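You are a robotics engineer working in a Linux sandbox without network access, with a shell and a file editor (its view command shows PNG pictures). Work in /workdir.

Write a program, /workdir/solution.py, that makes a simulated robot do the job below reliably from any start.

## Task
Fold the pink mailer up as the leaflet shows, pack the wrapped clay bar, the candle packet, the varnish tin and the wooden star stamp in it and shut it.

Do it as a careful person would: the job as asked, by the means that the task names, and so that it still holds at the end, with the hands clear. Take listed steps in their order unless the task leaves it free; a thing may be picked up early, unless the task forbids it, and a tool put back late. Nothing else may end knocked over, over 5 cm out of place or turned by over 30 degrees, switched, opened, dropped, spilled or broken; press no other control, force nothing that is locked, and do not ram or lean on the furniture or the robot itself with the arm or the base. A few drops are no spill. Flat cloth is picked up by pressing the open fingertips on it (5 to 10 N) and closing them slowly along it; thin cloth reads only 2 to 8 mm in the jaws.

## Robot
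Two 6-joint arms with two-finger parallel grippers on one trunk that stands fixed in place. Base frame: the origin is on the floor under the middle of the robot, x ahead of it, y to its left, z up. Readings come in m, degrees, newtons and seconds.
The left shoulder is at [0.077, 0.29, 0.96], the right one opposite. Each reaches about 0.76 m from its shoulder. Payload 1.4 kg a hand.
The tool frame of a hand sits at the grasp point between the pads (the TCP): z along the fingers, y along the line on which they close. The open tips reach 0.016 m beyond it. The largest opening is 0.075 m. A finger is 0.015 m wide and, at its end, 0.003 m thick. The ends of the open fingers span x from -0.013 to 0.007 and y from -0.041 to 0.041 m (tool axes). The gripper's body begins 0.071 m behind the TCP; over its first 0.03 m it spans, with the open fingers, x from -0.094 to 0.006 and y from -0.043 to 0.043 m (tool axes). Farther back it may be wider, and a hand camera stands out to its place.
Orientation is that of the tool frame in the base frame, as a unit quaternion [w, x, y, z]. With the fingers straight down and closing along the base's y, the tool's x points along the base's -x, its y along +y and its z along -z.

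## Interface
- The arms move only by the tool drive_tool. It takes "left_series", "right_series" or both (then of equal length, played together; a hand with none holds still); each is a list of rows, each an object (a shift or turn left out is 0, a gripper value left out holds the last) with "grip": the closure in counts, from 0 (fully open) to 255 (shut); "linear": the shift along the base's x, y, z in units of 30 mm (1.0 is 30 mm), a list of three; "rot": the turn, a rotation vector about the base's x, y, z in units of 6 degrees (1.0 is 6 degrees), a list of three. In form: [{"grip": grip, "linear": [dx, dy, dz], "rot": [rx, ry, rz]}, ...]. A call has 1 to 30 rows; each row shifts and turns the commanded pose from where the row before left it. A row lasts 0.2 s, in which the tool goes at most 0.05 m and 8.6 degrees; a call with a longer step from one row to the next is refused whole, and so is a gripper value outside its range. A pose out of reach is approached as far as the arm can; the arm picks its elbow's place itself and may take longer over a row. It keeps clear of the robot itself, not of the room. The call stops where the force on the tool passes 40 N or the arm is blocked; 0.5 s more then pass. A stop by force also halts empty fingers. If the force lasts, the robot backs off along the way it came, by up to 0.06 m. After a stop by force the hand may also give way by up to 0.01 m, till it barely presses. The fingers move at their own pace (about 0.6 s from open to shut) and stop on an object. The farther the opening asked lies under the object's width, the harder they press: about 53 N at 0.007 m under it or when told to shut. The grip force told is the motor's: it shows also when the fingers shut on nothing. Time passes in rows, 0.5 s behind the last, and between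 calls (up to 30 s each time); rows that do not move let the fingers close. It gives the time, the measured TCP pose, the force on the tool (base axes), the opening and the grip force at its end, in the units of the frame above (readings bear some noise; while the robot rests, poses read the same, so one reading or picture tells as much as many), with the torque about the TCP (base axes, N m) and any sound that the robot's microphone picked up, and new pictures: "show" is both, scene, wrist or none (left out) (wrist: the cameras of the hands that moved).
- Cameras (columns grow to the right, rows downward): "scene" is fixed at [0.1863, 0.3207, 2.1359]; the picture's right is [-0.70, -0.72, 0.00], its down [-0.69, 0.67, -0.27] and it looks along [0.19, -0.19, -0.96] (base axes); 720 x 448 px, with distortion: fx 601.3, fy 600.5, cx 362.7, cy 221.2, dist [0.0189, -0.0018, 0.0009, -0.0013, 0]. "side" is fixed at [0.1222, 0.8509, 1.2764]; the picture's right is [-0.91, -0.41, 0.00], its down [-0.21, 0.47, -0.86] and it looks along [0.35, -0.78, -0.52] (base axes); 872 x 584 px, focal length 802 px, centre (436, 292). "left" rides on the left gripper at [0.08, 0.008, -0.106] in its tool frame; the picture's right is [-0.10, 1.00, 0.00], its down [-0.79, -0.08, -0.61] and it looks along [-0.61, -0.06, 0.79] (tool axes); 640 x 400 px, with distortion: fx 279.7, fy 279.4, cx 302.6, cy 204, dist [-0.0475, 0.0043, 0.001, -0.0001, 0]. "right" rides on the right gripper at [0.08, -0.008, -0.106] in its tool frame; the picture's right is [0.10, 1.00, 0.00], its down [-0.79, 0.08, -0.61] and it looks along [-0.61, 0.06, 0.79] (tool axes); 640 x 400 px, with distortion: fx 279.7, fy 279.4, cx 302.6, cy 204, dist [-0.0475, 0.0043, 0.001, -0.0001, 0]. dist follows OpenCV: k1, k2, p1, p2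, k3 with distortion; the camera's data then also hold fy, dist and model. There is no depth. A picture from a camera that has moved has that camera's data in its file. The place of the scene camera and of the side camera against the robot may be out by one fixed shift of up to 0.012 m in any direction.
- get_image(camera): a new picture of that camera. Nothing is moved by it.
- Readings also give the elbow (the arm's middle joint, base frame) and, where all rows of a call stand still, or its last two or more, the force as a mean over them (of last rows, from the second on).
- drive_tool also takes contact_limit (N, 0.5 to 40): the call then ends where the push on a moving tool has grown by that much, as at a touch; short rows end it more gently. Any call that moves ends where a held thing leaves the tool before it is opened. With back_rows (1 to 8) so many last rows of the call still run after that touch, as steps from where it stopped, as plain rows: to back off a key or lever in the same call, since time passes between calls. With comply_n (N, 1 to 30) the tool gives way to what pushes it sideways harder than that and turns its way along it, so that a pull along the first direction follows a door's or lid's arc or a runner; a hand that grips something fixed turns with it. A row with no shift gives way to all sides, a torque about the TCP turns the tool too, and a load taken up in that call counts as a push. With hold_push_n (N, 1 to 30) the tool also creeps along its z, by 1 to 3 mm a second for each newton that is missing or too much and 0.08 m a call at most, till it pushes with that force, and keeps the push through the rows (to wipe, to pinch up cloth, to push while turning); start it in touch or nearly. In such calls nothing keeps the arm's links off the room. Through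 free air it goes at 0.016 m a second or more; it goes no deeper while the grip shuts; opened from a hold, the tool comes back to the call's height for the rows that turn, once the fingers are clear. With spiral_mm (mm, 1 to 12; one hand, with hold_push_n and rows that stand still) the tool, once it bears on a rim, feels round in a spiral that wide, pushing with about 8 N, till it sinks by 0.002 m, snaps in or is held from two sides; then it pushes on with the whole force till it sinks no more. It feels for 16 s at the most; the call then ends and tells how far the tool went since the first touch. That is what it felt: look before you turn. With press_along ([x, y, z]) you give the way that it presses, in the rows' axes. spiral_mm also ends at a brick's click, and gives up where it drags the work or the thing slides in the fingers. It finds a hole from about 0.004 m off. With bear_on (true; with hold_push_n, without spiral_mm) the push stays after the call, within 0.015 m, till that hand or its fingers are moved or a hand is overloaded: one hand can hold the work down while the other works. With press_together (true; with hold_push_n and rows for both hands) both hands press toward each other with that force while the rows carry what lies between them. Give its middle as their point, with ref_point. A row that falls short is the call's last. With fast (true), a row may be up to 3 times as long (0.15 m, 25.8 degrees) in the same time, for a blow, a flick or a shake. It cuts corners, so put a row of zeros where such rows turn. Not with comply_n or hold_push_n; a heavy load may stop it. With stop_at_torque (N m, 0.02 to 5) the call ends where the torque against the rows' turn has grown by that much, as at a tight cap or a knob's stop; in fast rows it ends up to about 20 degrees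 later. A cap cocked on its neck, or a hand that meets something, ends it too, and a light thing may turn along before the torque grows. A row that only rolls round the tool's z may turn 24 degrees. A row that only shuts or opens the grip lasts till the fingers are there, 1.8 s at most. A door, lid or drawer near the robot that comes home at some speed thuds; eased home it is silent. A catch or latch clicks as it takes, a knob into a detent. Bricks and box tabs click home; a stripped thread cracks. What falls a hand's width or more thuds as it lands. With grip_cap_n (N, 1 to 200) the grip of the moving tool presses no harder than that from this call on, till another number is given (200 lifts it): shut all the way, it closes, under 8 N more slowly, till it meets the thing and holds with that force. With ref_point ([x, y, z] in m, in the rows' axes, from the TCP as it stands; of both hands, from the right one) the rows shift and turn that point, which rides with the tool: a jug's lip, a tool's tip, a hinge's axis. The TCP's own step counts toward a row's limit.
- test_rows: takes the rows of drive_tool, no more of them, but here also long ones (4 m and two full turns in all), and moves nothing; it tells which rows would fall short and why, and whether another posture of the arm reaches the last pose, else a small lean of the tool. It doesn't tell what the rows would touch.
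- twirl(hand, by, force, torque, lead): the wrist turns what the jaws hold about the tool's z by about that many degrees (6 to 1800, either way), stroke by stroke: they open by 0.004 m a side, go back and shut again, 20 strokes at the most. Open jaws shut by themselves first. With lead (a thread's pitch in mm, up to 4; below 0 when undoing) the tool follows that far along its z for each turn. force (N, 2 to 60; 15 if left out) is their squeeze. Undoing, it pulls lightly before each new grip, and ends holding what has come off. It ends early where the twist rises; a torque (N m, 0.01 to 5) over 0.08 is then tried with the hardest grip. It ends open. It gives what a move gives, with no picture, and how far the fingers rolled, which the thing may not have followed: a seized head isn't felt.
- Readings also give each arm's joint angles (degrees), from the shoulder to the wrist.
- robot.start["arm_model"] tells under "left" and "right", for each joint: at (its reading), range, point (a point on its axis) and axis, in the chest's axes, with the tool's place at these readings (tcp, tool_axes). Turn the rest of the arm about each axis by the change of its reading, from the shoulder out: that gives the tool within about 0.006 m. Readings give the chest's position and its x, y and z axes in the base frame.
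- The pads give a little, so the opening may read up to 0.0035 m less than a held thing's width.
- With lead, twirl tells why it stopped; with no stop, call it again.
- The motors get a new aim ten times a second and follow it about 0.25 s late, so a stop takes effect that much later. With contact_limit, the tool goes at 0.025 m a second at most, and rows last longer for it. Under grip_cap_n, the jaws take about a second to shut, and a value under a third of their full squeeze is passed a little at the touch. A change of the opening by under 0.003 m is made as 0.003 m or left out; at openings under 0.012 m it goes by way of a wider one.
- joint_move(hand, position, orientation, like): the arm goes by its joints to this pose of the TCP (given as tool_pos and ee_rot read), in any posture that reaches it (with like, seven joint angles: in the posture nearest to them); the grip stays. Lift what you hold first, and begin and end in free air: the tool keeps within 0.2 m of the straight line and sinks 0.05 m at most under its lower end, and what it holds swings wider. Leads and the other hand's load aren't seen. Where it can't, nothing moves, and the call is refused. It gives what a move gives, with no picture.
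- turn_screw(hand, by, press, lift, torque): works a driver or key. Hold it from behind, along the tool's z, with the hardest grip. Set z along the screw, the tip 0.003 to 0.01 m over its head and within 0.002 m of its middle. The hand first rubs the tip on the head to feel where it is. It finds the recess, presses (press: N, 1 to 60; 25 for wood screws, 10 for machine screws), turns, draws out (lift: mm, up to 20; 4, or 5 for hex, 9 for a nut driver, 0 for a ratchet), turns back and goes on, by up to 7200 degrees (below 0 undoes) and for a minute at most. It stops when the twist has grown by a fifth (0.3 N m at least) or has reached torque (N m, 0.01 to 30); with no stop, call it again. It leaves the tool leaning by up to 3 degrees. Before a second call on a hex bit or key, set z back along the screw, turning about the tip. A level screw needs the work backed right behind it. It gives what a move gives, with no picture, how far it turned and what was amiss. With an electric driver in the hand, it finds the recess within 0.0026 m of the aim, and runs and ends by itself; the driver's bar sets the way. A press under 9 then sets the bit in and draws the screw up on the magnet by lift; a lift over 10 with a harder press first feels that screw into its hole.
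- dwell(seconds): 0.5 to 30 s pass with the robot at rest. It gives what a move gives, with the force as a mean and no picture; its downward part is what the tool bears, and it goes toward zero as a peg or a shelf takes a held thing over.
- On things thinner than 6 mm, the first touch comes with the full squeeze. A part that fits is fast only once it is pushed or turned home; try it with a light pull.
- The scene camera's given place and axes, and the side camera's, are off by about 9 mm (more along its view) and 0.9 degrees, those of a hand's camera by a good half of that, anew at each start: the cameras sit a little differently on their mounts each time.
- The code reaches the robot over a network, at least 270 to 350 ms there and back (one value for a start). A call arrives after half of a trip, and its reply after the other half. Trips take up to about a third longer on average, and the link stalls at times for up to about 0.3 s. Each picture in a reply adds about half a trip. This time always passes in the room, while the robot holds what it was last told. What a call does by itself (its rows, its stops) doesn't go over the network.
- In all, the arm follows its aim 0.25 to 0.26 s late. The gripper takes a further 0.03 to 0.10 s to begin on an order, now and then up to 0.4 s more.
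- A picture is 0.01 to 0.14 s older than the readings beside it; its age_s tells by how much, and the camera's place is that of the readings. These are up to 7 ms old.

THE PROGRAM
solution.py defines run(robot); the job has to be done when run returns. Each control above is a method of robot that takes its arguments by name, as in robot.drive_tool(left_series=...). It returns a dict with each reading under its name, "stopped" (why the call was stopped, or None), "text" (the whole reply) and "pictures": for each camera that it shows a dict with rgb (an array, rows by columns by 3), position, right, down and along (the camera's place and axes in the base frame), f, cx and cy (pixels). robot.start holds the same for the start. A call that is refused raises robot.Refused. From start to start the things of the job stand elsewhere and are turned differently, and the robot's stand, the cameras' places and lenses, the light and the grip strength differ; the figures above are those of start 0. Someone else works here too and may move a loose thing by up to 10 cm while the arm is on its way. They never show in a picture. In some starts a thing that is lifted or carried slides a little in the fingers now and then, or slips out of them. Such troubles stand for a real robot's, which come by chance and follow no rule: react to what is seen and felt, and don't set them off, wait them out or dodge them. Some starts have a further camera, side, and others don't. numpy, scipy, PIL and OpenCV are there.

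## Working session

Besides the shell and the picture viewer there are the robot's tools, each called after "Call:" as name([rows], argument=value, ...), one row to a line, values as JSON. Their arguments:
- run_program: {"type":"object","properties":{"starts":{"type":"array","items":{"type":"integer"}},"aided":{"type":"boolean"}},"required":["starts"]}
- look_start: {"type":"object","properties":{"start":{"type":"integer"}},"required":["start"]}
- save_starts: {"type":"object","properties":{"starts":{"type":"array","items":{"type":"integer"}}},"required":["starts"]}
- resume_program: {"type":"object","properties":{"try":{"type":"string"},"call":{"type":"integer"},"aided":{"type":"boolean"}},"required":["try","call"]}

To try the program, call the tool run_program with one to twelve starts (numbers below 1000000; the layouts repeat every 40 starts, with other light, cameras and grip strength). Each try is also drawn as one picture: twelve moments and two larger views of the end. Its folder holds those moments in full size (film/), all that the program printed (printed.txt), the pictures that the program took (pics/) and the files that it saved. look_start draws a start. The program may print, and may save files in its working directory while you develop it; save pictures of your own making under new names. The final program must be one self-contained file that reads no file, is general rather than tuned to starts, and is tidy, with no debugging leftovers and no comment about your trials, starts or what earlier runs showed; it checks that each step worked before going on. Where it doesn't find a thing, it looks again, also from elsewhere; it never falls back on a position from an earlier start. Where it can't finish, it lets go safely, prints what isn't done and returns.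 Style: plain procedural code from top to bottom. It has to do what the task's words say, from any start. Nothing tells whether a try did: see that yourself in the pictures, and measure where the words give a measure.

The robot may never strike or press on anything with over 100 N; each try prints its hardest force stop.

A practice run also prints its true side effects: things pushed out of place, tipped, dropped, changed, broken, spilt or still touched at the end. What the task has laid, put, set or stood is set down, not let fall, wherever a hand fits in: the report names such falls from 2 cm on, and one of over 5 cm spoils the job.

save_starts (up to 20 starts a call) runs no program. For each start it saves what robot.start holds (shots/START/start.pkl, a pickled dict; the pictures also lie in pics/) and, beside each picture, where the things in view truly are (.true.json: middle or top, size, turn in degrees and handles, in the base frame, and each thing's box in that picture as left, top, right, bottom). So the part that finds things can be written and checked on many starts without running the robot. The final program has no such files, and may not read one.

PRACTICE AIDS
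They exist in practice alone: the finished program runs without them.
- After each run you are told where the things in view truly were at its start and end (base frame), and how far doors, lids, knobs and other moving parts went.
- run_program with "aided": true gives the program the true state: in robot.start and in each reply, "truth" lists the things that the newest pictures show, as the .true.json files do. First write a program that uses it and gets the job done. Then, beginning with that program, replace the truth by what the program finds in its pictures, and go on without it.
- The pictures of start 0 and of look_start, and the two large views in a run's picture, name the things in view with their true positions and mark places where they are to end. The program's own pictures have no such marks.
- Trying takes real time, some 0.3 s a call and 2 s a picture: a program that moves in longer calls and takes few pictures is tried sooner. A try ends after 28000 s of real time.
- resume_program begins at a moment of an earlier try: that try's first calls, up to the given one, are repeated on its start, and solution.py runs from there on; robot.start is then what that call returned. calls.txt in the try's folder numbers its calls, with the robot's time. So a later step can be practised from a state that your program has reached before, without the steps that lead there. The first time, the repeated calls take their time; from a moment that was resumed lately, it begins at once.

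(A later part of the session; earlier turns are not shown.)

Call:
run_program(starts=[64,72,74,49,52,42,58,43,67,78,57,69], aided=true)

```text
start 64: the program ran to its end; ended at 1235 s after 618 calls; force stops 0; side effects: none; picture: runs/089_start64/film.png
truly, at the start (base frame, m): pink mailer middle [0.294, -0.054, 0.741], turned -72.0 degrees; wrapped clay bar middle [0.468, 0.155, 0.749], turned 5.0 degrees; pink mailer inside top [0.298, -0.052, 0.743], turned -72.0 degrees; candle packet middle [0.313, 0.244, 0.749], turned -18.0 degrees; varnish tin middle [0.263, -0.362, 0.749], turned -39.0 degrees; wooden star stamp middle [0.411, -0.45, 0.749], turned 145.0 degrees; pink mailer left back ear middle [0.34, 0.082, 0.742], turned to 0.0 degrees (shut 90.0, open 0.0); pink mailer left outer wall middle [0.257, 0.064, 0.741], turned to 0.0 degrees (shut 90.0, open 0.0); pink mailer left wall top middle [0.247, 0.095, 0.741], turned to -0.0 degrees (shut 90.0, open 0.0); pink mailer left inner wall middle [0.237, 0.126, 0.741], turned to -0.0 degrees (shut 90.0, open 0.0); pink mailer left lid wing middle [0.426, 0.097, 0.741], turned to 0.0 degrees (shut 90.0, open 0.0); pink mailer back wall middle [0.376, -0.027, 0.741], turned to -0.0 degrees (shut 90.0, open 0.0); pink mailer left front ear middle [0.178, 0.03, 0.741], turned to -0.0 degrees (shut 90.0, open 0.0); pink mailer lid middle [0.456, -0.002, 0.741], turned to -0.0 degrees (shut 90.0, open 0.0); pink mailer right inner wall middle [0.351, -0.233, 0.742], turned to 0.0 degrees (shut 90.0, open 0.0); pink mailer right wall top middle [0.341, -0.202, 0.742], turned to 0.0 degrees (shut 90.0, open 0.0)
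truly, at the end (base frame, m): pink mailer middle [0.408, -0.003, 0.741], turned -70.0 degrees; wrapped clay bar middle [0.416, 0.033, 0.752], turned 111.0 degrees; pink mailer inside top [0.412, -0.002, 0.743], turned -70.0 degrees; candle packet middle [0.378, 0.017, 0.752], turned 105.0 degrees; varnish tin middle [0.442, -0.038, 0.752], turned 46.0 degrees; wooden star stamp middle [0.394, -0.055, 0.752], turned -159.0 degrees
truly, parts that move: pink mailer left back ear turns from 90 (shut) to 0 (open) degrees: 0 at the start, -2.8 to 155.4 on the way, 89.5 at the end; pink mailer left outer wall turns from 90 (shut) to 0 (open) degrees: 0 at the start, 0 to 90.4 on the way, 89.5 at the end; pink mailer left wall top turns from 90 (shut) to 0 (open) degrees: -0 at the start, -0 to 99.6 on the way, 89.6 at the end; pink mailer left inner wall turns from 90 (shut) to 0 (open) degrees: -0 at the start, -0 to 107.6 on the way, 89.8 at the end; pink mailer left lid wing turns from 90 (shut) to 0 (open) degrees: 0 at the start, 0 to 172 on the way, 103.3 at the end; pink mailer back wall turns from 90 (shut) to 0 (open) degrees: -0 at the start, -0 to 141.8 on the way, 90.9 at the end; pink mailer left front ear turns from 90 (shut) to 0 (open) degrees: -0 at the start, -4.1 to 172 on the way, 89.5 at the end; pink mailer lid turns from 90 (shut) to 0 (open) degrees: -0 at the start, -61.5 to 91.5 on the way, 91.5 at the end

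start 72: the program ran to its end; ended at 601 s after 307 calls; force stops 0; side effects: none; picture: runs/089_start72/film.png
truly, at the start (base frame, m): pink mailer middle [0.361, -0.179, 0.741], turned -6.0 degrees; wrapped clay bar middle [0.277, 0.112, 0.749], turned 166.0 degrees; pink mailer inside top [0.361, -0.175, 0.743], turned -6.0 degrees; candle packet middle [0.369, 0.177, 0.749], turned 19.0 degrees; varnish tin middle [0.287, -0.373, 0.749], turned 93.0 degrees; wooden star stamp middle [0.392, -0.37, 0.749], turned -113.0 degrees; pink mailer left lid wing middle [0.277, 0.002, 0.741], turned to 0.0 degrees (shut 90.0, open 0.0); pink mailer lid middle [0.38, -0.01, 0.741], turned to -0.0 degrees (shut 90.0, open 0.0); pink mailer left back ear middle [0.256, -0.083, 0.741], turned to 0.0 degrees (shut 90.0, open 0.0); pink mailer tuck flap middle [0.388, 0.07, 0.741], turned to -0.0 degrees (shut 90.0, open 0.0); pink mailer back wall middle [0.37, -0.094, 0.741], turned to -0.0 degrees (shut 90.0, open 0.0); pink mailer left front ear middle [0.237, -0.251, 0.741], turned to -0.0 degrees (shut 90.0, open 0.0); pink mailer front wall middle [0.352, -0.265, 0.741], turned to 0.0 degrees (shut 90.0, open 0.0); pink mailer left outer wall middle [0.239, -0.166, 0.741], turned to -0.0 degrees (shut 90.0, open 0.0); pink mailer left wall top middle [0.206, -0.162, 0.741], turned to 0.0 degrees (shut 90.0, open 0.0); pink mailer right lid wing middle [0.483, -0.02, 0.741], turned to 0.0 degrees (shut 90.0, open 0.0)
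truly, at the end (base frame, m): pink mailer middle [0.315, 0.44, 0.753], turned -15.0 degrees; wrapped clay bar middle [0.323, 0.374, 0.749], turned 152.0 degrees; pink mailer inside top [0.317, 0.444, 0.753], turned -15.0 degrees; candle packet middle [0.422, 0.349, 0.749], turned 53.0 degrees; varnish tin middle [0.287, -0.373, 0.749], turned 93.0 degrees; wooden star stamp middle [0.392, -0.37, 0.749], turned -113.0 degrees; pink mailer front wall middle [0.299, 0.378, 0.791], turned to 61.1 degrees (shut 90.0, open 0.0); pink mailer left front ear middle [0.188, 0.408, 0.791], turned to 1.3 degrees (shut 90.0, open 0.0); pink mailer lid middle [0.352, 0.58, 0.805], turned to -31.4 degrees (shut 90.0, open 0.0); pink mailer left lid wing middle [0.252, 0.607, 0.806], turned to 0.0 degrees (shut 90.0, open 0.0); pink mailer back wall middle [0.334, 0.512, 0.764], turned to 61.7 degrees (shut 90.0, open 0.0); pink mailer right front ear middle [0.393, 0.378, 0.798], turned to 88.7 degrees (shut 90.0, open 0.0); pink mailer left back ear middle [0.223, 0.54, 0.763], turned to -0.8 degrees (shut 90.0, open 0.0); pink mailer left outer wall middle [0.197, 0.471, 0.753], turned to 0.2 degrees (shut 90.0, open 0.0); pink mailer right back ear middle [0.418, 0.469, 0.779], turned to 85.4 degrees (shut 90.0, open 0.0); pink mailer tuck flap middle [0.372, 0.654, 0.832], turned to 0.8 degrees (shut 90.0, open 0.0)
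truly, parts that move: pink mailer left lid wing turns from 90 (shut) to 0 (open) degrees: 0 at the start, 0 to 0 on the way, 0 at the end; pink mailer lid turns from 90 (shut) to 0 (open) degrees: -0 at the start, -61.3 to 20.5 on the way, -31.4 at the end; pink mailer left back ear turns from 90 (shut) to 0 (open) degrees: 0 at the start, -0.8 to 0 on the way, -0.8 at the end; pink mailer tuck flap turns from 90 (shut) to 0 (open) degrees: -0 at the start, -4.5 to 3.8 on the way, 0.8 at the end; pink mailer back wall turns from 90 (shut) to 0 (open) degrees: -0 at the start, -0 to 141.3 on the way, 61.7 at the end; pink mailer left front ear turns from 90 (shut) to 0 (open) degrees: -0 at the start, -10.4 to 1.3 on the way, 1.3 at the end; pink mailer front wall turns from 90 (shut) to 0 (open) degrees: 0 at the start, 0 to 142.2 on the way, 61.1 at the end; pink mailer left outer wall turns from 90 (shut) to 0 (open) degrees: -0 at the start, -0 to 2.5 on the way, 0.2 at the end

start 74: the program ran to its end; ended at 854 s after 415 calls; force stops 0; side effects: kit box right back ear is still touched; kit box right side is still touched; kit box right front ear is still touched; picture: runs/089_start74/film.png
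truly, at the start (base frame, m): pink mailer middle [0.398, -0.14, 0.741], turned 112.0 degrees; wrapped clay bar middle [0.228, 0.063, 0.749], turned 17.0 degrees; pink mailer inside top [0.394, -0.141, 0.743], turned 112.0 degrees; candle packet middle [0.425, 0.251, 0.749], turned 96.0 degrees; varnish tin middle [0.399, -0.43, 0.749], turned 113.0 degrees; wooden star stamp middle [0.258, -0.416, 0.749], turned 106.0 degrees; pink mailer right inner wall middle [0.328, 0.035, 0.741], turned to 0.0 degrees (shut 90.0, open 0.0); pink mailer right wall top middle [0.34, 0.005, 0.741], turned to 0.0 degrees (shut 90.0, open 0.0); pink mailer right back ear middle [0.277, -0.064, 0.741], turned to 0.0 degrees (shut 90.0, open 0.0); pink mailer right outer wall middle [0.352, -0.026, 0.741], turned to -0.0 degrees (shut 90.0, open 0.0); pink mailer left lid wing middle [0.277, -0.299, 0.741], turned to 0.0 degrees (shut 90.0, open 0.0); pink mailer lid middle [0.239, -0.203, 0.741], turned to -0.0 degrees (shut 90.0, open 0.0); pink mailer left back ear middle [0.362, -0.278, 0.741], turned to 0.0 degrees (shut 90.0, open 0.0); pink mailer tuck flap middle [0.164, -0.233, 0.741], turned to -0.0 degrees (shut 90.0, open 0.0); pink mailer right lid wing middle [0.2, -0.107, 0.741], turned to 0.0 degrees (shut 90.0, open 0.0); pink mailer back wall middle [0.318, -0.172, 0.741], turned to -0.0 degrees (shut 90.0, open 0.0)
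truly, at the end (base frame, m): pink mailer middle [0.377, -0.019, 0.742], turned -92.0 degrees; wrapped clay bar middle [0.257, 0.38, 0.749], turned -22.0 degrees; pink mailer inside top [0.381, -0.019, 0.743], turned -92.0 degrees; candle packet middle [0.419, 0.38, 0.749], turned 147.0 degrees; varnish tin middle [0.399, -0.43, 0.749], turned 113.0 degrees; wooden star stamp middle [0.258, -0.416, 0.749], turned 106.0 degrees; pink mailer right front ear middle [0.338, -0.107, 0.774], turned to 90.0 degrees (shut 90.0, open 0.0); pink mailer right outer wall middle [0.373, -0.138, 0.757], turned to 30.6 degrees (shut 90.0, open 0.0); pink mailer right back ear middle [0.416, -0.11, 0.776], turned to 90.1 degrees (shut 90.0, open 0.0); pink mailer right wall top middle [0.372, -0.166, 0.773], turned to 0.9 degrees (shut 90.0, open 0.0); pink mailer front wall middle [0.316, -0.017, 0.77], turned to 80.2 degrees (shut 90.0, open 0.0); pink mailer back wall middle [0.443, -0.021, 0.77], turned to 72.2 degrees (shut 90.0, open 0.0); pink mailer right inner wall middle [0.371, -0.193, 0.791], turned to 1.0 degrees (shut 90.0, open 0.0); pink mailer right lid wing middle [0.489, -0.126, 0.835], turned to 0.2 degrees (shut 90.0, open 0.0); pink mailer lid middle [0.492, -0.023, 0.835], turned to -29.8 degrees (shut 90.0, open 0.0); pink mailer left front ear middle [0.344, 0.071, 0.774], turned to 92.4 degrees (shut 90.0, open 0.0)
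truly, parts that move: pink mailer right inner wall turns from 90 (shut) to 0 (open) degrees: 0 at the start, 0 to 7.4 on the way, 1 at the end; pink mailer right wall top turns from 90 (shut) to 0 (open) degrees: 0 at the start, 0 to 8.4 on the way, 0.9 at the end; pink mailer right back ear turns from 90 (shut) to 0 (open) degrees: 0 at the start, -3.2 to 159.5 on the way, 90.1 at the end; pink mailer right outer wall turns from 90 (shut) to 0 (open) degrees: -0 at the start, -0 to 87 on the way, 30.6 at the end; pink mailer left lid wing turns from 90 (shut) to 0 (open) degrees: 0 at the start, 0 to 0.2 on the way, 0 at the end; pink mailer lid turns from 90 (shut) to 0 (open) degrees: -0 at the start, -62.2 to 21.2 on the way, -29.8 at the end; pink mailer left back ear turns from 90 (shut) to 0 (open) degrees: 0 at the start, -9.6 to 156.3 on the way, 83 at the end; pink mailer tuck flap turns from 90 (shut) to 0 (open) degrees: -0 at the start, -4.8 to 3.8 on the way, 1 at the end

start 49: the program ran to its end; ended at 1207 s after 627 calls; force stops 0; side effects: kit box front is still touched; kit box flap is still touched; picture: runs/089_start49/film.png
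truly, at the start (base frame, m): pink mailer middle [0.398, -0.099, 0.741], turned -6.0 degrees; wrapped clay bar middle [0.494, 0.312, 0.749], turned 29.0 degrees; pink mailer inside top [0.399, -0.095, 0.743], turned -6.0 degrees; candle packet middle [0.519, 0.442, 0.749], turned 27.0 degrees; varnish tin middle [0.36, -0.276, 0.749], turned -77.0 degrees; wooden star stamp middle [0.628, -0.272, 0.749], turned -130.0 degrees; pink mailer left lid wing middle [0.312, 0.082, 0.741], turned to 0.0 degrees (shut 90.0, open 0.0); pink mailer tuck flap middle [0.424, 0.151, 0.741], turned to -0.0 degrees (shut 90.0, open 0.0); pink mailer lid middle [0.415, 0.071, 0.741], turned to -0.0 degrees (shut 90.0, open 0.0); pink mailer left back ear middle [0.293, -0.003, 0.741], turned to 0.0 degrees (shut 90.0, open 0.0); pink mailer back wall middle [0.407, -0.013, 0.741], turned to -0.0 degrees (shut 90.0, open 0.0); pink mailer left outer wall middle [0.276, -0.087, 0.741], turned to -0.0 degrees (shut 90.0, open 0.0); pink mailer right lid wing middle [0.519, 0.061, 0.741], turned to 0.0 degrees (shut 90.0, open 0.0); pink mailer left wall top middle [0.243, -0.083, 0.741], turned to -0.0 degrees (shut 90.0, open 0.0); pink mailer left inner wall middle [0.211, -0.08, 0.741], turned to -0.0 degrees (shut 90.0, open 0.0); pink mailer right back ear middle [0.521, -0.026, 0.741], turned to 0.0 degrees (shut 90.0, open 0.0)
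truly, at the end (base frame, m): pink mailer middle [0.415, -0.011, 0.741], turned -92.0 degrees; wrapped clay bar middle [0.436, 0.02, 0.752], turned 88.0 degrees; pink mailer inside top [0.419, -0.011, 0.743], turned -92.0 degrees; candle packet middle [0.392, 0.02, 0.752], turned 83.0 degrees; varnish tin middle [0.431, -0.054, 0.752], turned -34.0 degrees; wooden star stamp middle [0.385, -0.053, 0.752], turned -3.0 degrees; pink mailer left front ear middle [0.385, 0.08, 0.77], turned to 89.5 degrees (shut 90.0, open 0.0); pink mailer front wall middle [0.358, -0.009, 0.771], turned to 89.0 degrees (shut 90.0, open 0.0); pink mailer right lid wing middle [0.519, -0.118, 0.827], turned to 0.0 degrees (shut 90.0, open 0.0); pink mailer left inner wall middle [0.417, 0.075, 0.772], turned to 90.1 degrees (shut 90.0, open 0.0); pink mailer tuck flap middle [0.544, -0.015, 0.858], turned to 139.1 degrees (shut 90.0, open 0.0); pink mailer left outer wall middle [0.417, 0.083, 0.771], turned to 89.5 degrees (shut 90.0, open 0.0); pink mailer left wall top middle [0.417, 0.079, 0.801], turned to 89.2 degrees (shut 90.0, open 0.0); pink mailer lid middle [0.521, -0.014, 0.826], turned to -60.3 degrees (shut 90.0, open 0.0); pink mailer left back ear middle [0.45, 0.078, 0.77], turned to 89.5 degrees (shut 90.0, open 0.0); pink mailer back wall middle [0.472, -0.013, 0.771], turned to 88.5 degrees (shut 90.0, open 0.0)
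truly, parts that move: pink mailer left lid wing turns from 90 (shut) to 0 (open) degrees: 0 at the start, 0 to 0.1 on the way, 0 at the end; pink mailer tuck flap turns from 90 (shut) to 0 (open) degrees: -0 at the start, -3.8 to 139.6 on the way, 139.1 at the end; pink mailer lid turns from 90 (shut) to 0 (open) degrees: -0 at the start, -61.4 to 20.6 on the way, -60.3 at the end; pink mailer left back ear turns from 90 (shut) to 0 (open) degrees: 0 at the start, -7.4 to 148.7 on the way, 89.5 at the end; pink mailer back wall turns from 90 (shut) to 0 (open) degrees: -0 at the start, -0 to 141.1 on the way, 88.5 at the end; pink mailer left outer wall turns from 90 (shut) to 0 (open) degrees: -0 at the start, -0.1 to 90.4 on the way, 89.5 at the end; pink mailer right lid wing turns from 90 (shut) to 0 (open) degrees: 0 at the start, 0 to 0 on the way, 0 at the end; pink mailer left wall top turns from 90 (shut) to 0 (open) degrees: -0 at the start, -0.1 to 99.5 on the way, 89.2 at the end

start 52: the program ran to its end; ended at 1233 s after 641 calls; force stops 1, the hardest at 40 N; side effects: none; picture: runs/089_start52/film.png
truly, at the start (base frame, m): pink mailer middle [0.52, -0.119, 0.741], turned 159.0 degrees; wrapped clay bar middle [0.536, 0.085, 0.749], turned 160.0 degrees; pink mailer inside top [0.518, -0.123, 0.743], turned 159.0 degrees; candle packet middle [0.701, 0.026, 0.749], turned -157.0 degrees; varnish tin middle [0.576, -0.466, 0.749], turned -168.0 degrees; wooden star stamp middle [0.723, -0.439, 0.749], turned -161.0 degrees; roller hand crank middle [0.544, 0.539, 0.761], turned -82.0 degrees; pink mailer tuck flap middle [0.429, -0.353, 0.741], turned to -0.0 degrees (shut 90.0, open 0.0); pink mailer right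 lid wing middle [0.361, -0.242, 0.741], turned to 0.0 degrees (shut 90.0, open 0.0); pink mailer lid middle [0.458, -0.278, 0.741], turned to -0.0 degrees (shut 90.0, open 0.0); roller side plate middle [0.66, 0.569, 0.758], turned -90.0 degrees; cheek rest middle [0.66, 0.565, 0.746], turned -90.0 degrees
truly, at the end (base frame, m): pink mailer middle [0.445, -0.002, 0.741], turned -68.0 degrees; wrapped clay bar middle [0.453, 0.036, 0.752], turned -67.0 degrees; pink mailer inside top [0.449, -0.001, 0.743], turned -68.0 degrees; candle packet middle [0.414, 0.018, 0.752], turned -74.0 degrees; varnish tin middle [0.483, -0.034, 0.752], turned -129.0 degrees; wooden star stamp middle [0.44, -0.052, 0.752], turned -158.0 degrees; roller hand crank middle [0.544, 0.539, 0.761], turned -82.0 degrees
truly, parts that move: pink mailer tuck flap turns from 90 (shut) to 0 (open) degrees: -0 at the start, -5 to 128.7 on the way, 88.1 at the end; pink mailer right lid wing turns from 90 (shut) to 0 (open) degrees: 0 at the start, 0 to 172 on the way, 99.7 at the end; pink mailer lid turns from 90 (shut) to 0 (open) degrees: -0 at the start, -60.5 to 91.5 on the way, 91.5 at the end; pink mailer left lid wing turns from 90 (shut) to 0 (open) degrees: 0 at the start, 0 to 172 on the way, 103 at the end; pink mailer right back ear turns from 90 (shut) to 0 (open) degrees: 0 at the start, -6 to 149 on the way, 89.5 at the end; pink mailer back wall turns from 90 (shut) to 0 (open) degrees: -0 at the start, -0 to 140.3 on the way, 90.9 at the end; pink mailer right outer wall turns from 90 (shut) to 0 (open) degrees: -0 at the start, -0.1 to 90.4 on the way, 89.5 at the end; pink mailer right wall top turns from 90 (shut) to 0 (open) degrees: -0 at the start, -0.1 to 99.4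 on the way, 89.2 at the end

start 42: the program ran to its end; ended at 1472 s after 802 calls; force stops 0; side effects: none; picture: runs/089_start42/film.png
truly, at the start (base frame, m): pink mailer middle [0.474, 0.039, 0.741], turned -58.0 degrees; wrapped clay bar middle [0.413, 0.441, 0.749], turned 101.0 degrees; pink mailer inside top [0.477, 0.041, 0.743], turned -58.0 degrees; candle packet middle [0.723, 0.311, 0.749], turned 90.0 degrees; varnish tin middle [0.378, -0.139, 0.749], turned 5.0 degrees; wooden star stamp middle [0.47, -0.213, 0.749], turned -57.0 degrees; pink mailer left inner wall middle [0.375, 0.199, 0.741], turned to 0.0 degrees (shut 90.0, open 0.0); pink mailer left wall top middle [0.392, 0.172, 0.741], turned to 0.0 degrees (shut 90.0, open 0.0); pink mailer left outer wall middle [0.409, 0.144, 0.741], turned to -0.0 degrees (shut 90.0, open 0.0); pink mailer left front ear middle [0.342, 0.092, 0.741], turned to -0.0 degrees (shut 90.0, open 0.0); pink mailer left back ear middle [0.486, 0.181, 0.741], turned to 0.0 degrees (shut 90.0, open 0.0); pink mailer front wall middle [0.401, -0.006, 0.741], turned to 0.0 degrees (shut 90.0, open 0.0); pink mailer left lid wing middle [0.565, 0.217, 0.741], turned to 0.0 degrees (shut 90.0, open 0.0); pink mailer back wall middle [0.547, 0.084, 0.741], turned to -0.0 degrees (shut 90.0, open 0.0); pink mailer lid middle [0.619, 0.129, 0.741], turned to -0.0 degrees (shut 90.0, open 0.0); pink mailer right front ear middle [0.462, -0.103, 0.741], turned to -0.0 degrees (shut 90.0, open 0.0)
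truly, at the end (base frame, m): pink mailer middle [0.447, 0.012, 0.741], turned -58.0 degrees; wrapped clay bar middle [0.447, 0.051, 0.752], turned 122.0 degrees; pink mailer inside top [0.45, 0.014, 0.743], turned -58.0 degrees; candle packet middle [0.401, 0.026, 0.752], turned 121.0 degrees; varnish tin middle [0.487, -0.013, 0.752], turned 51.0 degrees; wooden star stamp middle [0.437, -0.042, 0.752], turned -60.0 degrees; pink mailer right lid wing middle [0.49, -0.053, 0.824], turned to 99.6 degrees (shut 90.0, open 0.0); pink mailer right wall top middle [0.495, -0.064, 0.801], turned to 86.4 degrees (shut 90.0, open 0.0); pink mailer right outer wall middle [0.496, -0.067, 0.771], turned to 89.5 degrees (shut 90.0, open 0.0); pink mailer right front ear middle [0.468, -0.081, 0.769], turned to 89.5 degrees (shut 90.0, open 0.0); pink mailer right inner wall middle [0.493, -0.061, 0.772], turned to 92.9 degrees (shut 90.0, open 0.0); pink mailer right back ear middle [0.521, -0.047, 0.77], turned to 89.5 degrees (shut 90.0, open 0.0); pink mailer tuck flap middle [0.408, -0.012, 0.866], turned to 69.0 degrees (shut 90.0, open 0.0); pink mailer lid middle [0.462, 0.022, 0.839], turned to 46.1 degrees (shut 90.0, open 0.0); pink mailer front wall middle [0.399, -0.018, 0.771], turned to 90.7 degrees (shut 90.0, open 0.0); pink mailer back wall middle [0.495, 0.042, 0.771], turned to 89.6 degrees (shut 90.0, open 0.0)
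truly, parts that move: pink mailer left inner wall turns from 90 (shut) to 0 (open) degrees: 0 at the start, 0 to 108.3 on the way, 91.3 at the end; pink mailer left wall top turns from 90 (shut) to 0 (open) degrees: 0 at the start, -0.1 to 99.2 on the way, 88 at the end; pink mailer left outer wall turns from 90 (shut) to 0 (open) degrees: -0 at the start, -0 to 90.4 on the way, 89.5 at the end; pink mailer left front ear turns from 90 (shut) to 0 (open) degrees: -0 at the start, -10 to 172 on the way, 89.5 at the end; pink mailer left back ear turns from 90 (shut) to 0 (open) degrees: 0 at the start, -2.9 to 150.8 on the way, 89.5 at the end; pink mailer front wall turns from 90 (shut) to 0 (open) degrees: 0 at the start, 0 to 139.7 on the way, 90.7 at the end; pink mailer left lid wing turns from 90 (shut) to 0 (open) degrees: 0 at the start, 0 to 172 on the way, 102.9 at the end; pink mailer back wall turns from 90 (shut) to 0 (open) degrees: -0 at the start, -0 to 141.7 on the way, 89.6 at the end

start 58: the program ran to its end; ended at 1453 s after 704 calls; force stops 0; side effects: kit box flap is still touched; kit box lid is still touched; kit box left dust is still touched; picture: runs/089_start58/film.png
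truly, at the start (base frame, m): pink mailer middle [0.329, -0.093, 0.741], turned -121.0 degrees; wrapped clay bar middle [0.485, 0.214, 0.749], turned 21.0 degrees; pink mailer inside top [0.332, -0.095, 0.743], turned -121.0 degrees; candle packet middle [0.334, 0.141, 0.749], turned -89.0 degrees; varnish tin middle [0.456, -0.411, 0.749], turned 22.0 degrees; wooden star stamp middle [0.34, -0.361, 0.749], turned -55.0 degrees; pink mailer right back ear middle [0.343, -0.235, 0.741], turned to 0.0 degrees (shut 90.0, open 0.0); pink mailer left front ear middle [0.315, 0.049, 0.741], turned to -0.0 degrees (shut 90.0, open 0.0); pink mailer right outer wall middle [0.266, -0.199, 0.741], turned to -0.0 degrees (shut 90.0, open 0.0); pink mailer right wall top middle [0.249, -0.227, 0.741], turned to 0.0 degrees (shut 90.0, open 0.0); pink mailer right inner wall middle [0.233, -0.255, 0.741], turned to 0.0 degrees (shut 90.0, open 0.0); pink mailer right lid wing middle [0.423, -0.27, 0.741], turned to 0.0 degrees (shut 90.0, open 0.0); pink mailer front wall middle [0.255, -0.05, 0.741], turned to 0.0 degrees (shut 90.0, open 0.0); pink mailer back wall middle [0.403, -0.137, 0.741], turned to -0.0 degrees (shut 90.0, open 0.0); pink mailer left outer wall middle [0.392, 0.013, 0.741], turned to -0.0 degrees (shut 90.0, open 0.0); pink mailer left wall top middle [0.408, 0.041, 0.741], turned to 0.0 degrees (shut 90.0, open 0.0)
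truly, at the end (base frame, m): pink mailer middle [0.442, -0.004, 0.741], turned -90.0 degrees; wrapped clay bar middle [0.465, 0.027, 0.752], turned 89.0 degrees; pink mailer inside top [0.446, -0.004, 0.743], turned -90.0 degrees; candle packet middle [0.419, 0.028, 0.752], turned 90.0 degrees; varnish tin middle [0.461, -0.046, 0.752], turned 36.0 degrees; wooden star stamp middle [0.41, -0.047, 0.752], turned 1.0 degrees; pink mailer left lid wing middle [0.477, 0.095, 0.854], turned to 38.6 degrees (shut 90.0, open 0.0); pink mailer tuck flap middle [0.457, -0.004, 0.916], turned to 66.0 degrees (shut 90.0, open 0.0); pink mailer lid middle [0.49, -0.004, 0.855], turned to 7.9 degrees (shut 90.0, open 0.0); pink mailer right lid wing middle [0.49, -0.108, 0.856], turned to 0.0 degrees (shut 90.0, open 0.0); pink mailer left inner wall middle [0.442, 0.105, 0.795], turned to 66.2 degrees (shut 90.0, open 0.0); pink mailer left back ear middle [0.474, 0.088, 0.77], turned to 85.9 degrees (shut 90.0, open 0.0); pink mailer left wall top middle [0.442, 0.133, 0.784], turned to 56.3 degrees (shut 90.0, open 0.0); pink mailer right wall top middle [0.441, -0.094, 0.801], turned to 87.6 degrees (shut 90.0, open 0.0); pink mailer left outer wall middle [0.442, 0.112, 0.761], turned to 41.1 degrees (shut 90.0, open 0.0); pink mailer back wall middle [0.498, -0.004, 0.771], turned to 90.2 degrees (shut 90.0, open 0.0)
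truly, parts that move: pink mailer right back ear turns from 90 (shut) to 0 (open) degrees: 0 at the start, -0.8 to 149.5 on the way, 89.5 at the end; pink mailer left front ear turns from 90 (shut) to 0 (open) degrees: -0 at the start, -11.5 to 172 on the way, 93.1 at the end; pink mailer right outer wall turns from 90 (shut) to 0 (open) degrees: -0 at the start, -0 to 90.5 on the way, 89.5 at the end; pink mailer right wall top turns from 90 (shut) to 0 (open) degrees: 0 at the start, 0 to 92.4 on the way, 87.6 at the end; pink mailer right inner wall turns from 90 (shut) to 0 (open) degrees: 0 at the start, 0 to 106.6 on the way, 91.7 at the end; pink mailer right lid wing turns from 90 (shut) to 0 (open) degrees: 0 at the start, 0 to 0.1 on the way, 0 at the end; pink mailer front wall turns from 90 (shut) to 0 (open) degrees: 0 at the start, 0 to 142.6 on the way, 88.8 at the end; pink mailer back wall turns from 90 (shut) to 0 (open) degrees: -0 at the start, -0.1 to 141 on the way, 90.2 at the end

start 43: the program ran to its end; ended at 1202 s after 618 calls; force stops 0; side effects: none; picture: runs/089_start43/film.png
truly, at the start (base frame, m): pink mailer middle [0.378, -0.062, 0.741], turned -104.0 degrees; wrapped clay bar middle [0.477, 0.336, 0.749], turned 65.0 degrees; pink mailer inside top [0.382, -0.063, 0.743], turned -104.0 degrees; candle packet middle [0.522, 0.149, 0.749], turned -167.0 degrees; varnish tin middle [0.474, -0.356, 0.749], turned 78.0 degrees; wooden star stamp middle [0.252, -0.297, 0.749], turned 94.0 degrees; pink mailer right outer wall middle [0.347, -0.181, 0.741], turned to -0.0 degrees (shut 90.0, open 0.0); pink mailer left front ear middle [0.325, 0.07, 0.741], turned to -0.0 degrees (shut 90.0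, open 0.0); pink mailer right wall top middle [0.339, -0.213, 0.741], turned to 0.0 degrees (shut 90.0, open 0.0); pink mailer right inner wall middle [0.331, -0.244, 0.741], turned to 0.0 degrees (shut 90.0, open 0.0); pink mailer right back ear middle [0.431, -0.195, 0.741], turned to 0.0 degrees (shut 90.0, open 0.0); pink mailer right front ear middle [0.267, -0.152, 0.741], turned to -0.0 degrees (shut 90.0, open 0.0); pink mailer left wall top middle [0.417, 0.089, 0.741], turned to 0.0 degrees (shut 90.0, open 0.0); pink mailer left outer wall middle [0.409, 0.057, 0.741], turned to -0.0 degrees (shut 90.0, open 0.0); pink mailer left inner wall middle [0.425, 0.12, 0.741], turned to 0.0 degrees (shut 90.0, open 0.0); pink mailer back wall middle [0.461, -0.084, 0.741], turned to -0.0 degrees (shut 90.0, open 0.0)
truly, at the end (base frame, m): pink mailer middle [0.449, -0.004, 0.741], turned -70.0 degrees; wrapped clay bar middle [0.457, 0.033, 0.752], turned 109.0 degrees; pink mailer inside top [0.453, -0.003, 0.743], turned -70.0 degrees; candle packet middle [0.411, 0.017, 0.752], turned -70.0 degrees; varnish tin middle [0.484, -0.038, 0.752], turned 104.0 degrees; wooden star stamp middle [0.439, -0.053, 0.752], turned -159.0 degrees; roller hand crank middle [0.394, 0.639, 0.761], turned -82.0 degrees; roller side plate middle [0.51, 0.669, 0.758], turned -90.0 degrees; cheek rest middle [0.51, 0.665, 0.746], turned -90.0 degrees
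truly, parts that move: pink mailer right outer wall turns from 90 (shut) to 0 (open) degrees: -0 at the start, -0 to 90.4 on the way, 89.5 at the end; pink mailer left front ear turns from 90 (shut) to 0 (open) degrees: -0 at the start, -17.5 to 172 on the way, 89.5 at the end; pink mailer right wall top turns from 90 (shut) to 0 (open) degrees: 0 at the start, 0 to 99.5 on the way, 88.2 at the end; pink mailer right inner wall turns from 90 (shut) to 0 (open) degrees: 0 at the start, 0 to 108.8 on the way, 91.1 at the end; pink mailer right back ear turns from 90 (shut) to 0 (open) degrees: 0 at the start, -1.4 to 148.8 on the way, 89.5 at the end; pink mailer right front ear turns from 90 (shut) to 0 (open) degrees: -0 at the start, -17.5 to 172 on the way, 89.5 at the end; pink mailer left wall top turns from 90 (shut) to 0 (open) degrees: 0 at the start, 0 to 98.7 on the way, 87.2 at the end; pink mailer left outer wall turns from 90 (shut) to 0 (open) degrees: -0 at the start, -0 to 90.4 on the way, 89.5 at the end

start 67: the program ran to its end; ended at 870 s after 419 calls; force stops 0; side effects: none; picture: runs/089_start67/film.png
truly, at the start (base frame, m): pink mailer middle [0.395, -0.177, 0.741], turned -56.0 degrees; wrapped clay bar middle [0.448, 0.209, 0.749], turned -82.0 degrees; pink mailer inside top [0.399, -0.174, 0.743], turned -56.0 degrees; candle packet middle [0.365, 0.207, 0.749], turned 179.0 degrees; varnish tin middle [0.542, -0.438, 0.749], turned 87.0 degrees; wooden star stamp middle [0.317, -0.491, 0.749], turned -43.0 degrees; pink mailer right front ear middle [0.39, -0.319, 0.741], turned to -0.0 degrees (shut 90.0, open 0.0); pink mailer left inner wall middle [0.29, -0.021, 0.741], turned to 0.0 degrees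 (shut 90.0, open 0.0); pink mailer left wall top middle [0.308, -0.047, 0.741], turned to 0.0 degrees (shut 90.0, open 0.0); pink mailer front wall middle [0.324, -0.225, 0.741], turned to 0.0 degrees (shut 90.0, open 0.0); pink mailer left outer wall middle [0.326, -0.075, 0.741], turned to -0.0 degrees (shut 90.0, open 0.0); pink mailer right outer wall middle [0.464, -0.278, 0.741], turned to -0.0 degrees (shut 90.0, open 0.0); pink mailer right wall top middle [0.483, -0.306, 0.741], turned to 0.0 degrees (shut 90.0, open 0.0); pink mailer right inner wall middle [0.501, -0.332, 0.741], turned to 0.0 degrees (shut 90.0, open 0.0); pink mailer left front ear middle [0.261, -0.129, 0.741], turned to -0.0 degrees (shut 90.0, open 0.0); pink mailer left back ear middle [0.401, -0.034, 0.741], turned to 0.0 degrees (shut 90.0, open 0.0)
truly, at the end (base frame, m): pink mailer middle [0.445, 0.006, 0.741], turned -89.0 degrees; wrapped clay bar middle [0.422, 0.391, 0.749], turned 58.0 degrees; pink mailer inside top [0.449, 0.006, 0.743], turned -89.0 degrees; candle packet middle [0.319, 0.369, 0.749], turned -121.0 degrees; varnish tin middle [0.542, -0.438, 0.749], turned 87.0 degrees; wooden star stamp middle [0.317, -0.491, 0.749], turned -43.0 degrees; roller hand crank middle [0.444, 0.588, 0.761], turned -82.0 degrees; pink mailer left inner wall middle [0.442, 0.177, 0.796], turned to 1.1 degrees (shut 90.0, open 0.0); pink mailer right inner wall middle [0.447, -0.16, 0.803], turned to 1.0 degrees (shut 90.0, open 0.0); roller side plate middle [0.56, 0.619, 0.758], turned -90.0 degrees; cheek rest middle [0.56, 0.615, 0.746], turned -90.0 degrees; pink mailer left wall top middle [0.443, 0.151, 0.777], turned to 1.1 degrees (shut 90.0, open 0.0); pink mailer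 right wall top middle [0.447, -0.136, 0.781], turned to 1.0 degrees (shut 90.0, open 0.0)
truly, parts that move: pink mailer right front ear turns from 90 (shut) to 0 (open) degrees: -0 at the start, -13.2 to 168.6 on the way, 89.5 at the end; pink mailer left inner wall turns from 90 (shut) to 0 (open) degrees: 0 at the start, 0 to 7.3 on the way, 1.1 at the end; pink mailer left wall top turns from 90 (shut) to 0 (open) degrees: 0 at the start, 0 to 8.3 on the way, 1.1 at the end; pink mailer front wall turns from 90 (shut) to 0 (open) degrees: 0 at the start, -0.6 to 141.2 on the way, 78 at the end; pink mailer left outer wall turns from 90 (shut) to 0 (open) degrees: -0 at the start, -0 to 84 on the way, 34.3 at the end; pink mailer right outer wall turns from 90 (shut) to 0 (open) degrees: -0 at the start, -0 to 86.4 on the way, 39.6 at the end; pink mailer right wall top turns from 90 (shut) to 0 (open) degrees: 0 at the start, 0 to 9.1 on the way, 1 at the end; pink mailer right inner wall turns from 90 (shut) to 0 (open) degrees: 0 at the start, 0 to 8.2 on the way, 1 at the end

start 78: the program ran to its end; ended at 994 s after 480 calls; force stops 0; side effects: none; picture: runs/089_start78/film.png
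truly, at the start (base frame, m): pink mailer middle [0.467, -0.057, 0.741], turned 180.0 degrees; wrapped clay bar middle [0.369, 0.179, 0.749], turned -84.0 degrees; pink mailer inside top [0.467, -0.061, 0.743], turned 180.0 degrees; candle packet middle [0.451, 0.111, 0.749], turned 16.0 degrees; varnish tin middle [0.54, -0.389, 0.749], turned 165.0 degrees; wooden star stamp middle [0.454, -0.382, 0.749], turned -24.0 degrees; roller hand crank middle [0.494, 0.588, 0.761], turned -82.0 degrees; pink mailer right lid wing middle [0.363, -0.228, 0.741], turned to 0.0 degrees (shut 90.0, open 0.0); pink mailer tuck flap middle [0.466, -0.309, 0.741], turned to -0.0 degrees (shut 90.0, open 0.0); roller side plate middle [0.61, 0.619, 0.758], turned -90.0 degrees; cheek rest middle [0.61, 0.615, 0.746], turned -90.0 degrees; pink mailer lid middle [0.467, -0.228, 0.741], turned to -0.0 degrees (shut 90.0, open 0.0); pink mailer right back ear middle [0.352, -0.142, 0.741], turned to 0.0 degrees (shut 90.0, open 0.0)
truly, at the end (base frame, m): pink mailer middle [0.413, 0.013, 0.741], turned -89.0 degrees; wrapped clay bar middle [0.376, 0.388, 0.749], turned 59.0 degrees; pink mailer inside top [0.417, 0.013, 0.743], turned -89.0 degrees; candle packet middle [0.498, 0.374, 0.749], turned 55.0 degrees; varnish tin middle [0.378, -0.449, 0.749], turned -160.0 degrees; wooden star stamp middle [0.479, -0.488, 0.749], turned 20.0 degrees; roller hand crank middle [0.494, 0.588, 0.761], turned -82.0 degrees; pink mailer right inner wall middle [0.415, -0.152, 0.803], turned to 0.5 degrees (shut 90.0, open 0.0); pink mailer left wall top middle [0.412, 0.144, 0.791], turned to 41.8 degrees (shut 90.0, open 0.0); pink mailer right wall top middle [0.415, -0.128,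 0.782], turned to 0.9 degrees (shut 90.0, open 0.0); pink mailer left inner wall middle [0.412, 0.117, 0.805], turned to 65.0 degrees (shut 90.0, open 0.0)
truly, parts that move: pink mailer right lid wing turns from 90 (shut) to 0 (open) degrees: 0 at the start, 0 to 0.1 on the way, 0 at the end; pink mailer tuck flap turns from 90 (shut) to 0 (open) degrees: -0 at the start, -4.5 to 4.1 on the way, 0.8 at the end; pink mailer lid turns from 90 (shut) to 0 (open) degrees: -0 at the start, -58.6 to 18.5 on the way, -28.2 at the end; pink mailer right back ear turns from 90 (shut) to 0 (open) degrees: 0 at the start, -3.6 to 144.9 on the way, 64.3 at the end; pink mailer back wall turns from 90 (shut) to 0 (open) degrees: -0 at the start, -0 to 139 on the way, 66.5 at the end; pink mailer right outer wall turns from 90 (shut) to 0 (open) degrees: -0 at the start, -0 to 82.4 on the way, 39.9 at the end; pink mailer right wall top turns from 90 (shut) to 0 (open) degrees: -0 at the start, -0.1 to 8.8 on the way, 0.9 at the end; pink mailer right inner wall turns from 90 (shut) to 0 (open) degrees: -0 at the start, -0 to 7.7 on the way, 0.5 at the end

start 57: the program ran to its end; ended at 1489 s after 758 calls; force stops 2, the hardest at 52 N; side effects: kit box lid is still touched; kit box flap is still touched; kit box back is still touched; picture: runs/089_start57/film.png
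truly, at the start (base frame, m): pink mailer middle [0.313, -0.055, 0.741], turned -79.0 degrees; wrapped clay bar middle [0.426, 0.222, 0.749], turned -68.0 degrees; pink mailer inside top [0.317, -0.054, 0.743], turned -79.0 degrees; candle packet middle [0.516, 0.188, 0.749], turned -52.0 degrees; varnish tin middle [0.483, -0.236, 0.749], turned 69.0 degrees; wooden star stamp middle [0.417, -0.368, 0.749], turned -144.0 degrees; pink mailer left outer wall middle [0.289, 0.066, 0.741], turned to -0.0 degrees (shut 90.0, open 0.0); pink mailer right outer wall middle [0.337, -0.176, 0.741], turned to -0.0 degrees (shut 90.0, open 0.0); pink mailer right wall top middle [0.343, -0.208, 0.741], turned to 0.0 degrees (shut 90.0, open 0.0); pink mailer left wall top middle [0.283, 0.098, 0.741], turned to 0.0 degrees (shut 90.0, open 0.0); pink mailer right inner wall middle [0.349, -0.239, 0.741], turned to 0.0 degrees (shut 90.0, open 0.0); pink mailer left front ear middle [0.207, 0.041, 0.741], turned to -0.0 degrees (shut 90.0, open 0.0); pink mailer left inner wall middle [0.276, 0.13, 0.741], turned to 0.0 degrees (shut 90.0, open 0.0); pink mailer right back ear middle [0.418, -0.151, 0.741], turned to 0.0 degrees (shut 90.0, open 0.0); pink mailer right front ear middle [0.252, -0.184, 0.741], turned to -0.0 degrees (shut 90.0, open 0.0); pink mailer left back ear middle [0.374, 0.074, 0.741], turned to 0.0 degrees (shut 90.0, open 0.0)
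truly, at the end (base frame, m): pink mailer middle [0.396, 0.005, 0.742], turned -84.0 degrees; wrapped clay bar middle [0.411, 0.026, 0.752], turned 99.0 degrees; pink mailer inside top [0.4, 0.006, 0.743], turned -84.0 degrees; candle packet middle [0.37, 0.022, 0.752], turned 93.0 degrees; varnish tin middle [0.422, -0.038, 0.753], turned 116.0 degrees; wooden star stamp middle [0.367, -0.044, 0.752], turned -83.0 degrees; pink mailer tuck flap middle [0.384, 0.004, 0.876], turned to 115.8 degrees (shut 90.0, open 0.0); pink mailer back wall middle [0.452, 0.012, 0.771], turned to 91.0 degrees (shut 90.0, open 0.0); pink mailer lid middle [0.425, 0.009, 0.849], turned to 27.4 degrees (shut 90.0, open 0.0); pink mailer right lid wing middle [0.415, -0.071, 0.839], turned to 99.7 degrees (shut 90.0, open 0.0); pink mailer left lid wing middle [0.398, 0.084, 0.84], turned to 102.1 degrees (shut 90.0, open 0.0); pink mailer left back ear middle [0.417, 0.099, 0.769], turned to 88.2 degrees (shut 90.0, open 0.0); pink mailer right back ear middle [0.437, -0.081, 0.769], turned to 89.5 degrees (shut 90.0, open 0.0); pink mailer right wall top middle [0.406, -0.084, 0.801], turned to 89.1 degrees (shut 90.0, open 0.0); pink mailer front wall middle [0.341, -0.001, 0.771], turned to 91.2 degrees (shut 90.0, open 0.0); pink mailer left inner wall middle [0.386, 0.098, 0.8], turned to 96.7 degrees (shut 90.0, open 0.0)
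truly, parts that move: pink mailer left outer wall turns from 90 (shut) to 0 (open) degrees: -0 at the start, -0 to 90.4 on the way, 58.1 at the end; pink mailer right outer wall turns from 90 (shut) to 0 (open) degrees: -0 at the start, -0 to 90.4 on the way, 89.5 at the end; pink mailer right wall top turns from 90 (shut) to 0 (open) degrees: 0 at the start, 0 to 99.2 on the way, 89.1 at the end; pink mailer left wall top turns from 90 (shut) to 0 (open) degrees: 0 at the start, 0 to 98.9 on the way, 39.1 at the end; pink mailer right inner wall turns from 90 (shut) to 0 (open) degrees: 0 at the start, 0 to 104.1 on the way, 90.2 at the end; pink mailer left front ear turns from 90 (shut) to 0 (open) degrees: -0 at the start, -7.6 to 172 on the way, 92.1 at the end; pink mailer left inner wall turns from 90 (shut) to 0 (open) degrees: 0 at the start, 0 to 111.4 on the way, 96.7 at the end; pink mailer right back ear turns from 90 (shut) to 0 (open) degrees: 0 at the start, -0.8 to 152.1 on the way, 89.5 at the end

start 69: the program ran to its end; ended at 1304 s after 708 calls; force stops 1, the hardest at 40 N; side effects: none; picture: runs/089_start69/film.png
truly, at the start (base frame, m): pink mailer middle [0.264, -0.199, 0.741], turned -101.0 degrees; wrapped clay bar middle [0.417, 0.064, 0.749], turned 51.0 degrees; pink mailer inside top [0.268, -0.2, 0.743], turned -101.0 degrees; candle packet middle [0.305, 0.114, 0.749], turned 67.0 degrees; varnish tin middle [0.458, -0.477, 0.749], turned 43.0 degrees; wooden star stamp middle [0.351, -0.401, 0.749], turned 46.0 degrees; pink mailer left inner wall middle [0.301, -0.014, 0.741], turned to 0.0 degrees (shut 90.0, open 0.0); pink mailer left wall top middle [0.294, -0.046, 0.741], turned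 to 0.0 degrees (shut 90.0, open 0.0); pink mailer left outer wall middle [0.288, -0.078, 0.741], turned to -0.0 degrees (shut 90.0, open 0.0); pink mailer left front ear middle [0.203, -0.07, 0.741], turned to -0.0 degrees (shut 90.0, open 0.0); pink mailer left back ear middle [0.369, -0.103, 0.741], turned to 0.0 degrees (shut 90.0, open 0.0); pink mailer right outer wall middle [0.24, -0.319, 0.741], turned to -0.0 degrees (shut 90.0, open 0.0); pink mailer right back ear middle [0.325, -0.328, 0.741], turned to 0.0 degrees (shut 90.0, open 0.0); pink mailer right wall top middle [0.234, -0.352, 0.741], turned to 0.0 degrees (shut 90.0, open 0.0); pink mailer front wall middle [0.18, -0.182, 0.741], turned to 0.0 degrees (shut 90.0, open 0.0); pink mailer back wall middle [0.348, -0.216, 0.741], turned to -0.0 degrees (shut 90.0, open 0.0)
truly, at the end (base frame, m): pink mailer middle [0.434, 0.001, 0.741], turned -90.0 degrees; wrapped clay bar middle [0.455, 0.032, 0.752], turned 90.0 degrees; pink mailer inside top [0.438, 0.001, 0.743], turned -90.0 degrees; candle packet middle [0.407, 0.032, 0.752], turned 90.0 degrees; varnish tin middle [0.458, -0.477, 0.749], turned 43.0 degrees; wooden star stamp middle [0.356, -0.435, 0.749], turned 109.0 degrees; pink mailer left lid wing middle [0.521, 0.105, 0.848], turned to 0.1 degrees (shut 90.0, open 0.0); pink mailer right lid wing middle [0.521, -0.102, 0.848], turned to 0.0 degrees (shut 90.0, open 0.0); pink mailer right wall top middle [0.434, -0.089, 0.801], turned to 89.0 degrees (shut 90.0, open 0.0); pink mailer left wall top middle [0.434, 0.092, 0.801], turned to 88.7 degrees (shut 90.0, open 0.0); pink mailer right outer wall middle [0.434, -0.092, 0.771], turned to 89.5 degrees (shut 90.0, open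 0.0); pink mailer left outer wall middle [0.434, 0.095, 0.771], turned to 89.5 degrees (shut 90.0, open 0.0); pink mailer right back ear middle [0.466, -0.089, 0.77], turned to 89.5 degrees (shut 90.0, open 0.0); pink mailer left back ear middle [0.466, 0.092, 0.77], turned to 89.5 degrees (shut 90.0, open 0.0); pink mailer right inner wall middle [0.434, -0.085, 0.772], turned to 90.3 degrees (shut 90.0, open 0.0); pink mailer left inner wall middle [0.434, 0.088, 0.772], turned to 90.6 degrees (shut 90.0, open 0.0)
truly, parts that move: pink mailer left inner wall turns from 90 (shut) to 0 (open) degrees: 0 at the start, 0 to 109.1 on the way, 90.6 at the end; pink mailer left wall top turns from 90 (shut) to 0 (open) degrees: 0 at the start, 0 to 99.4 on the way, 88.7 at the end; pink mailer left outer wall turns from 90 (shut) to 0 (open) degrees: -0 at the start, -0.1 to 90.4 on the way, 89.5 at the end; pink mailer left front ear turns from 90 (shut) to 0 (open) degrees: -0 at the start, -19.1 to 172 on the way, 89.5 at the end; pink mailer left back ear turns from 90 (shut) to 0 (open) degrees: 0 at the start, -5.6 to 149.6 on the way, 89.5 at the end; pink mailer right outer wall turns from 90 (shut) to 0 (open) degrees: -0 at the start, -0 to 90.4 on the way, 89.5 at the end; pink mailer right back ear turns from 90 (shut) to 0 (open) degrees: 0 at the start, -1.2 to 151.7 on the way, 89.5 at the end; pink mailer right wall top turns from 90 (shut) to 0 (open) degrees: 0 at the start, 0 to 99.5 on the way, 89 at the end
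```

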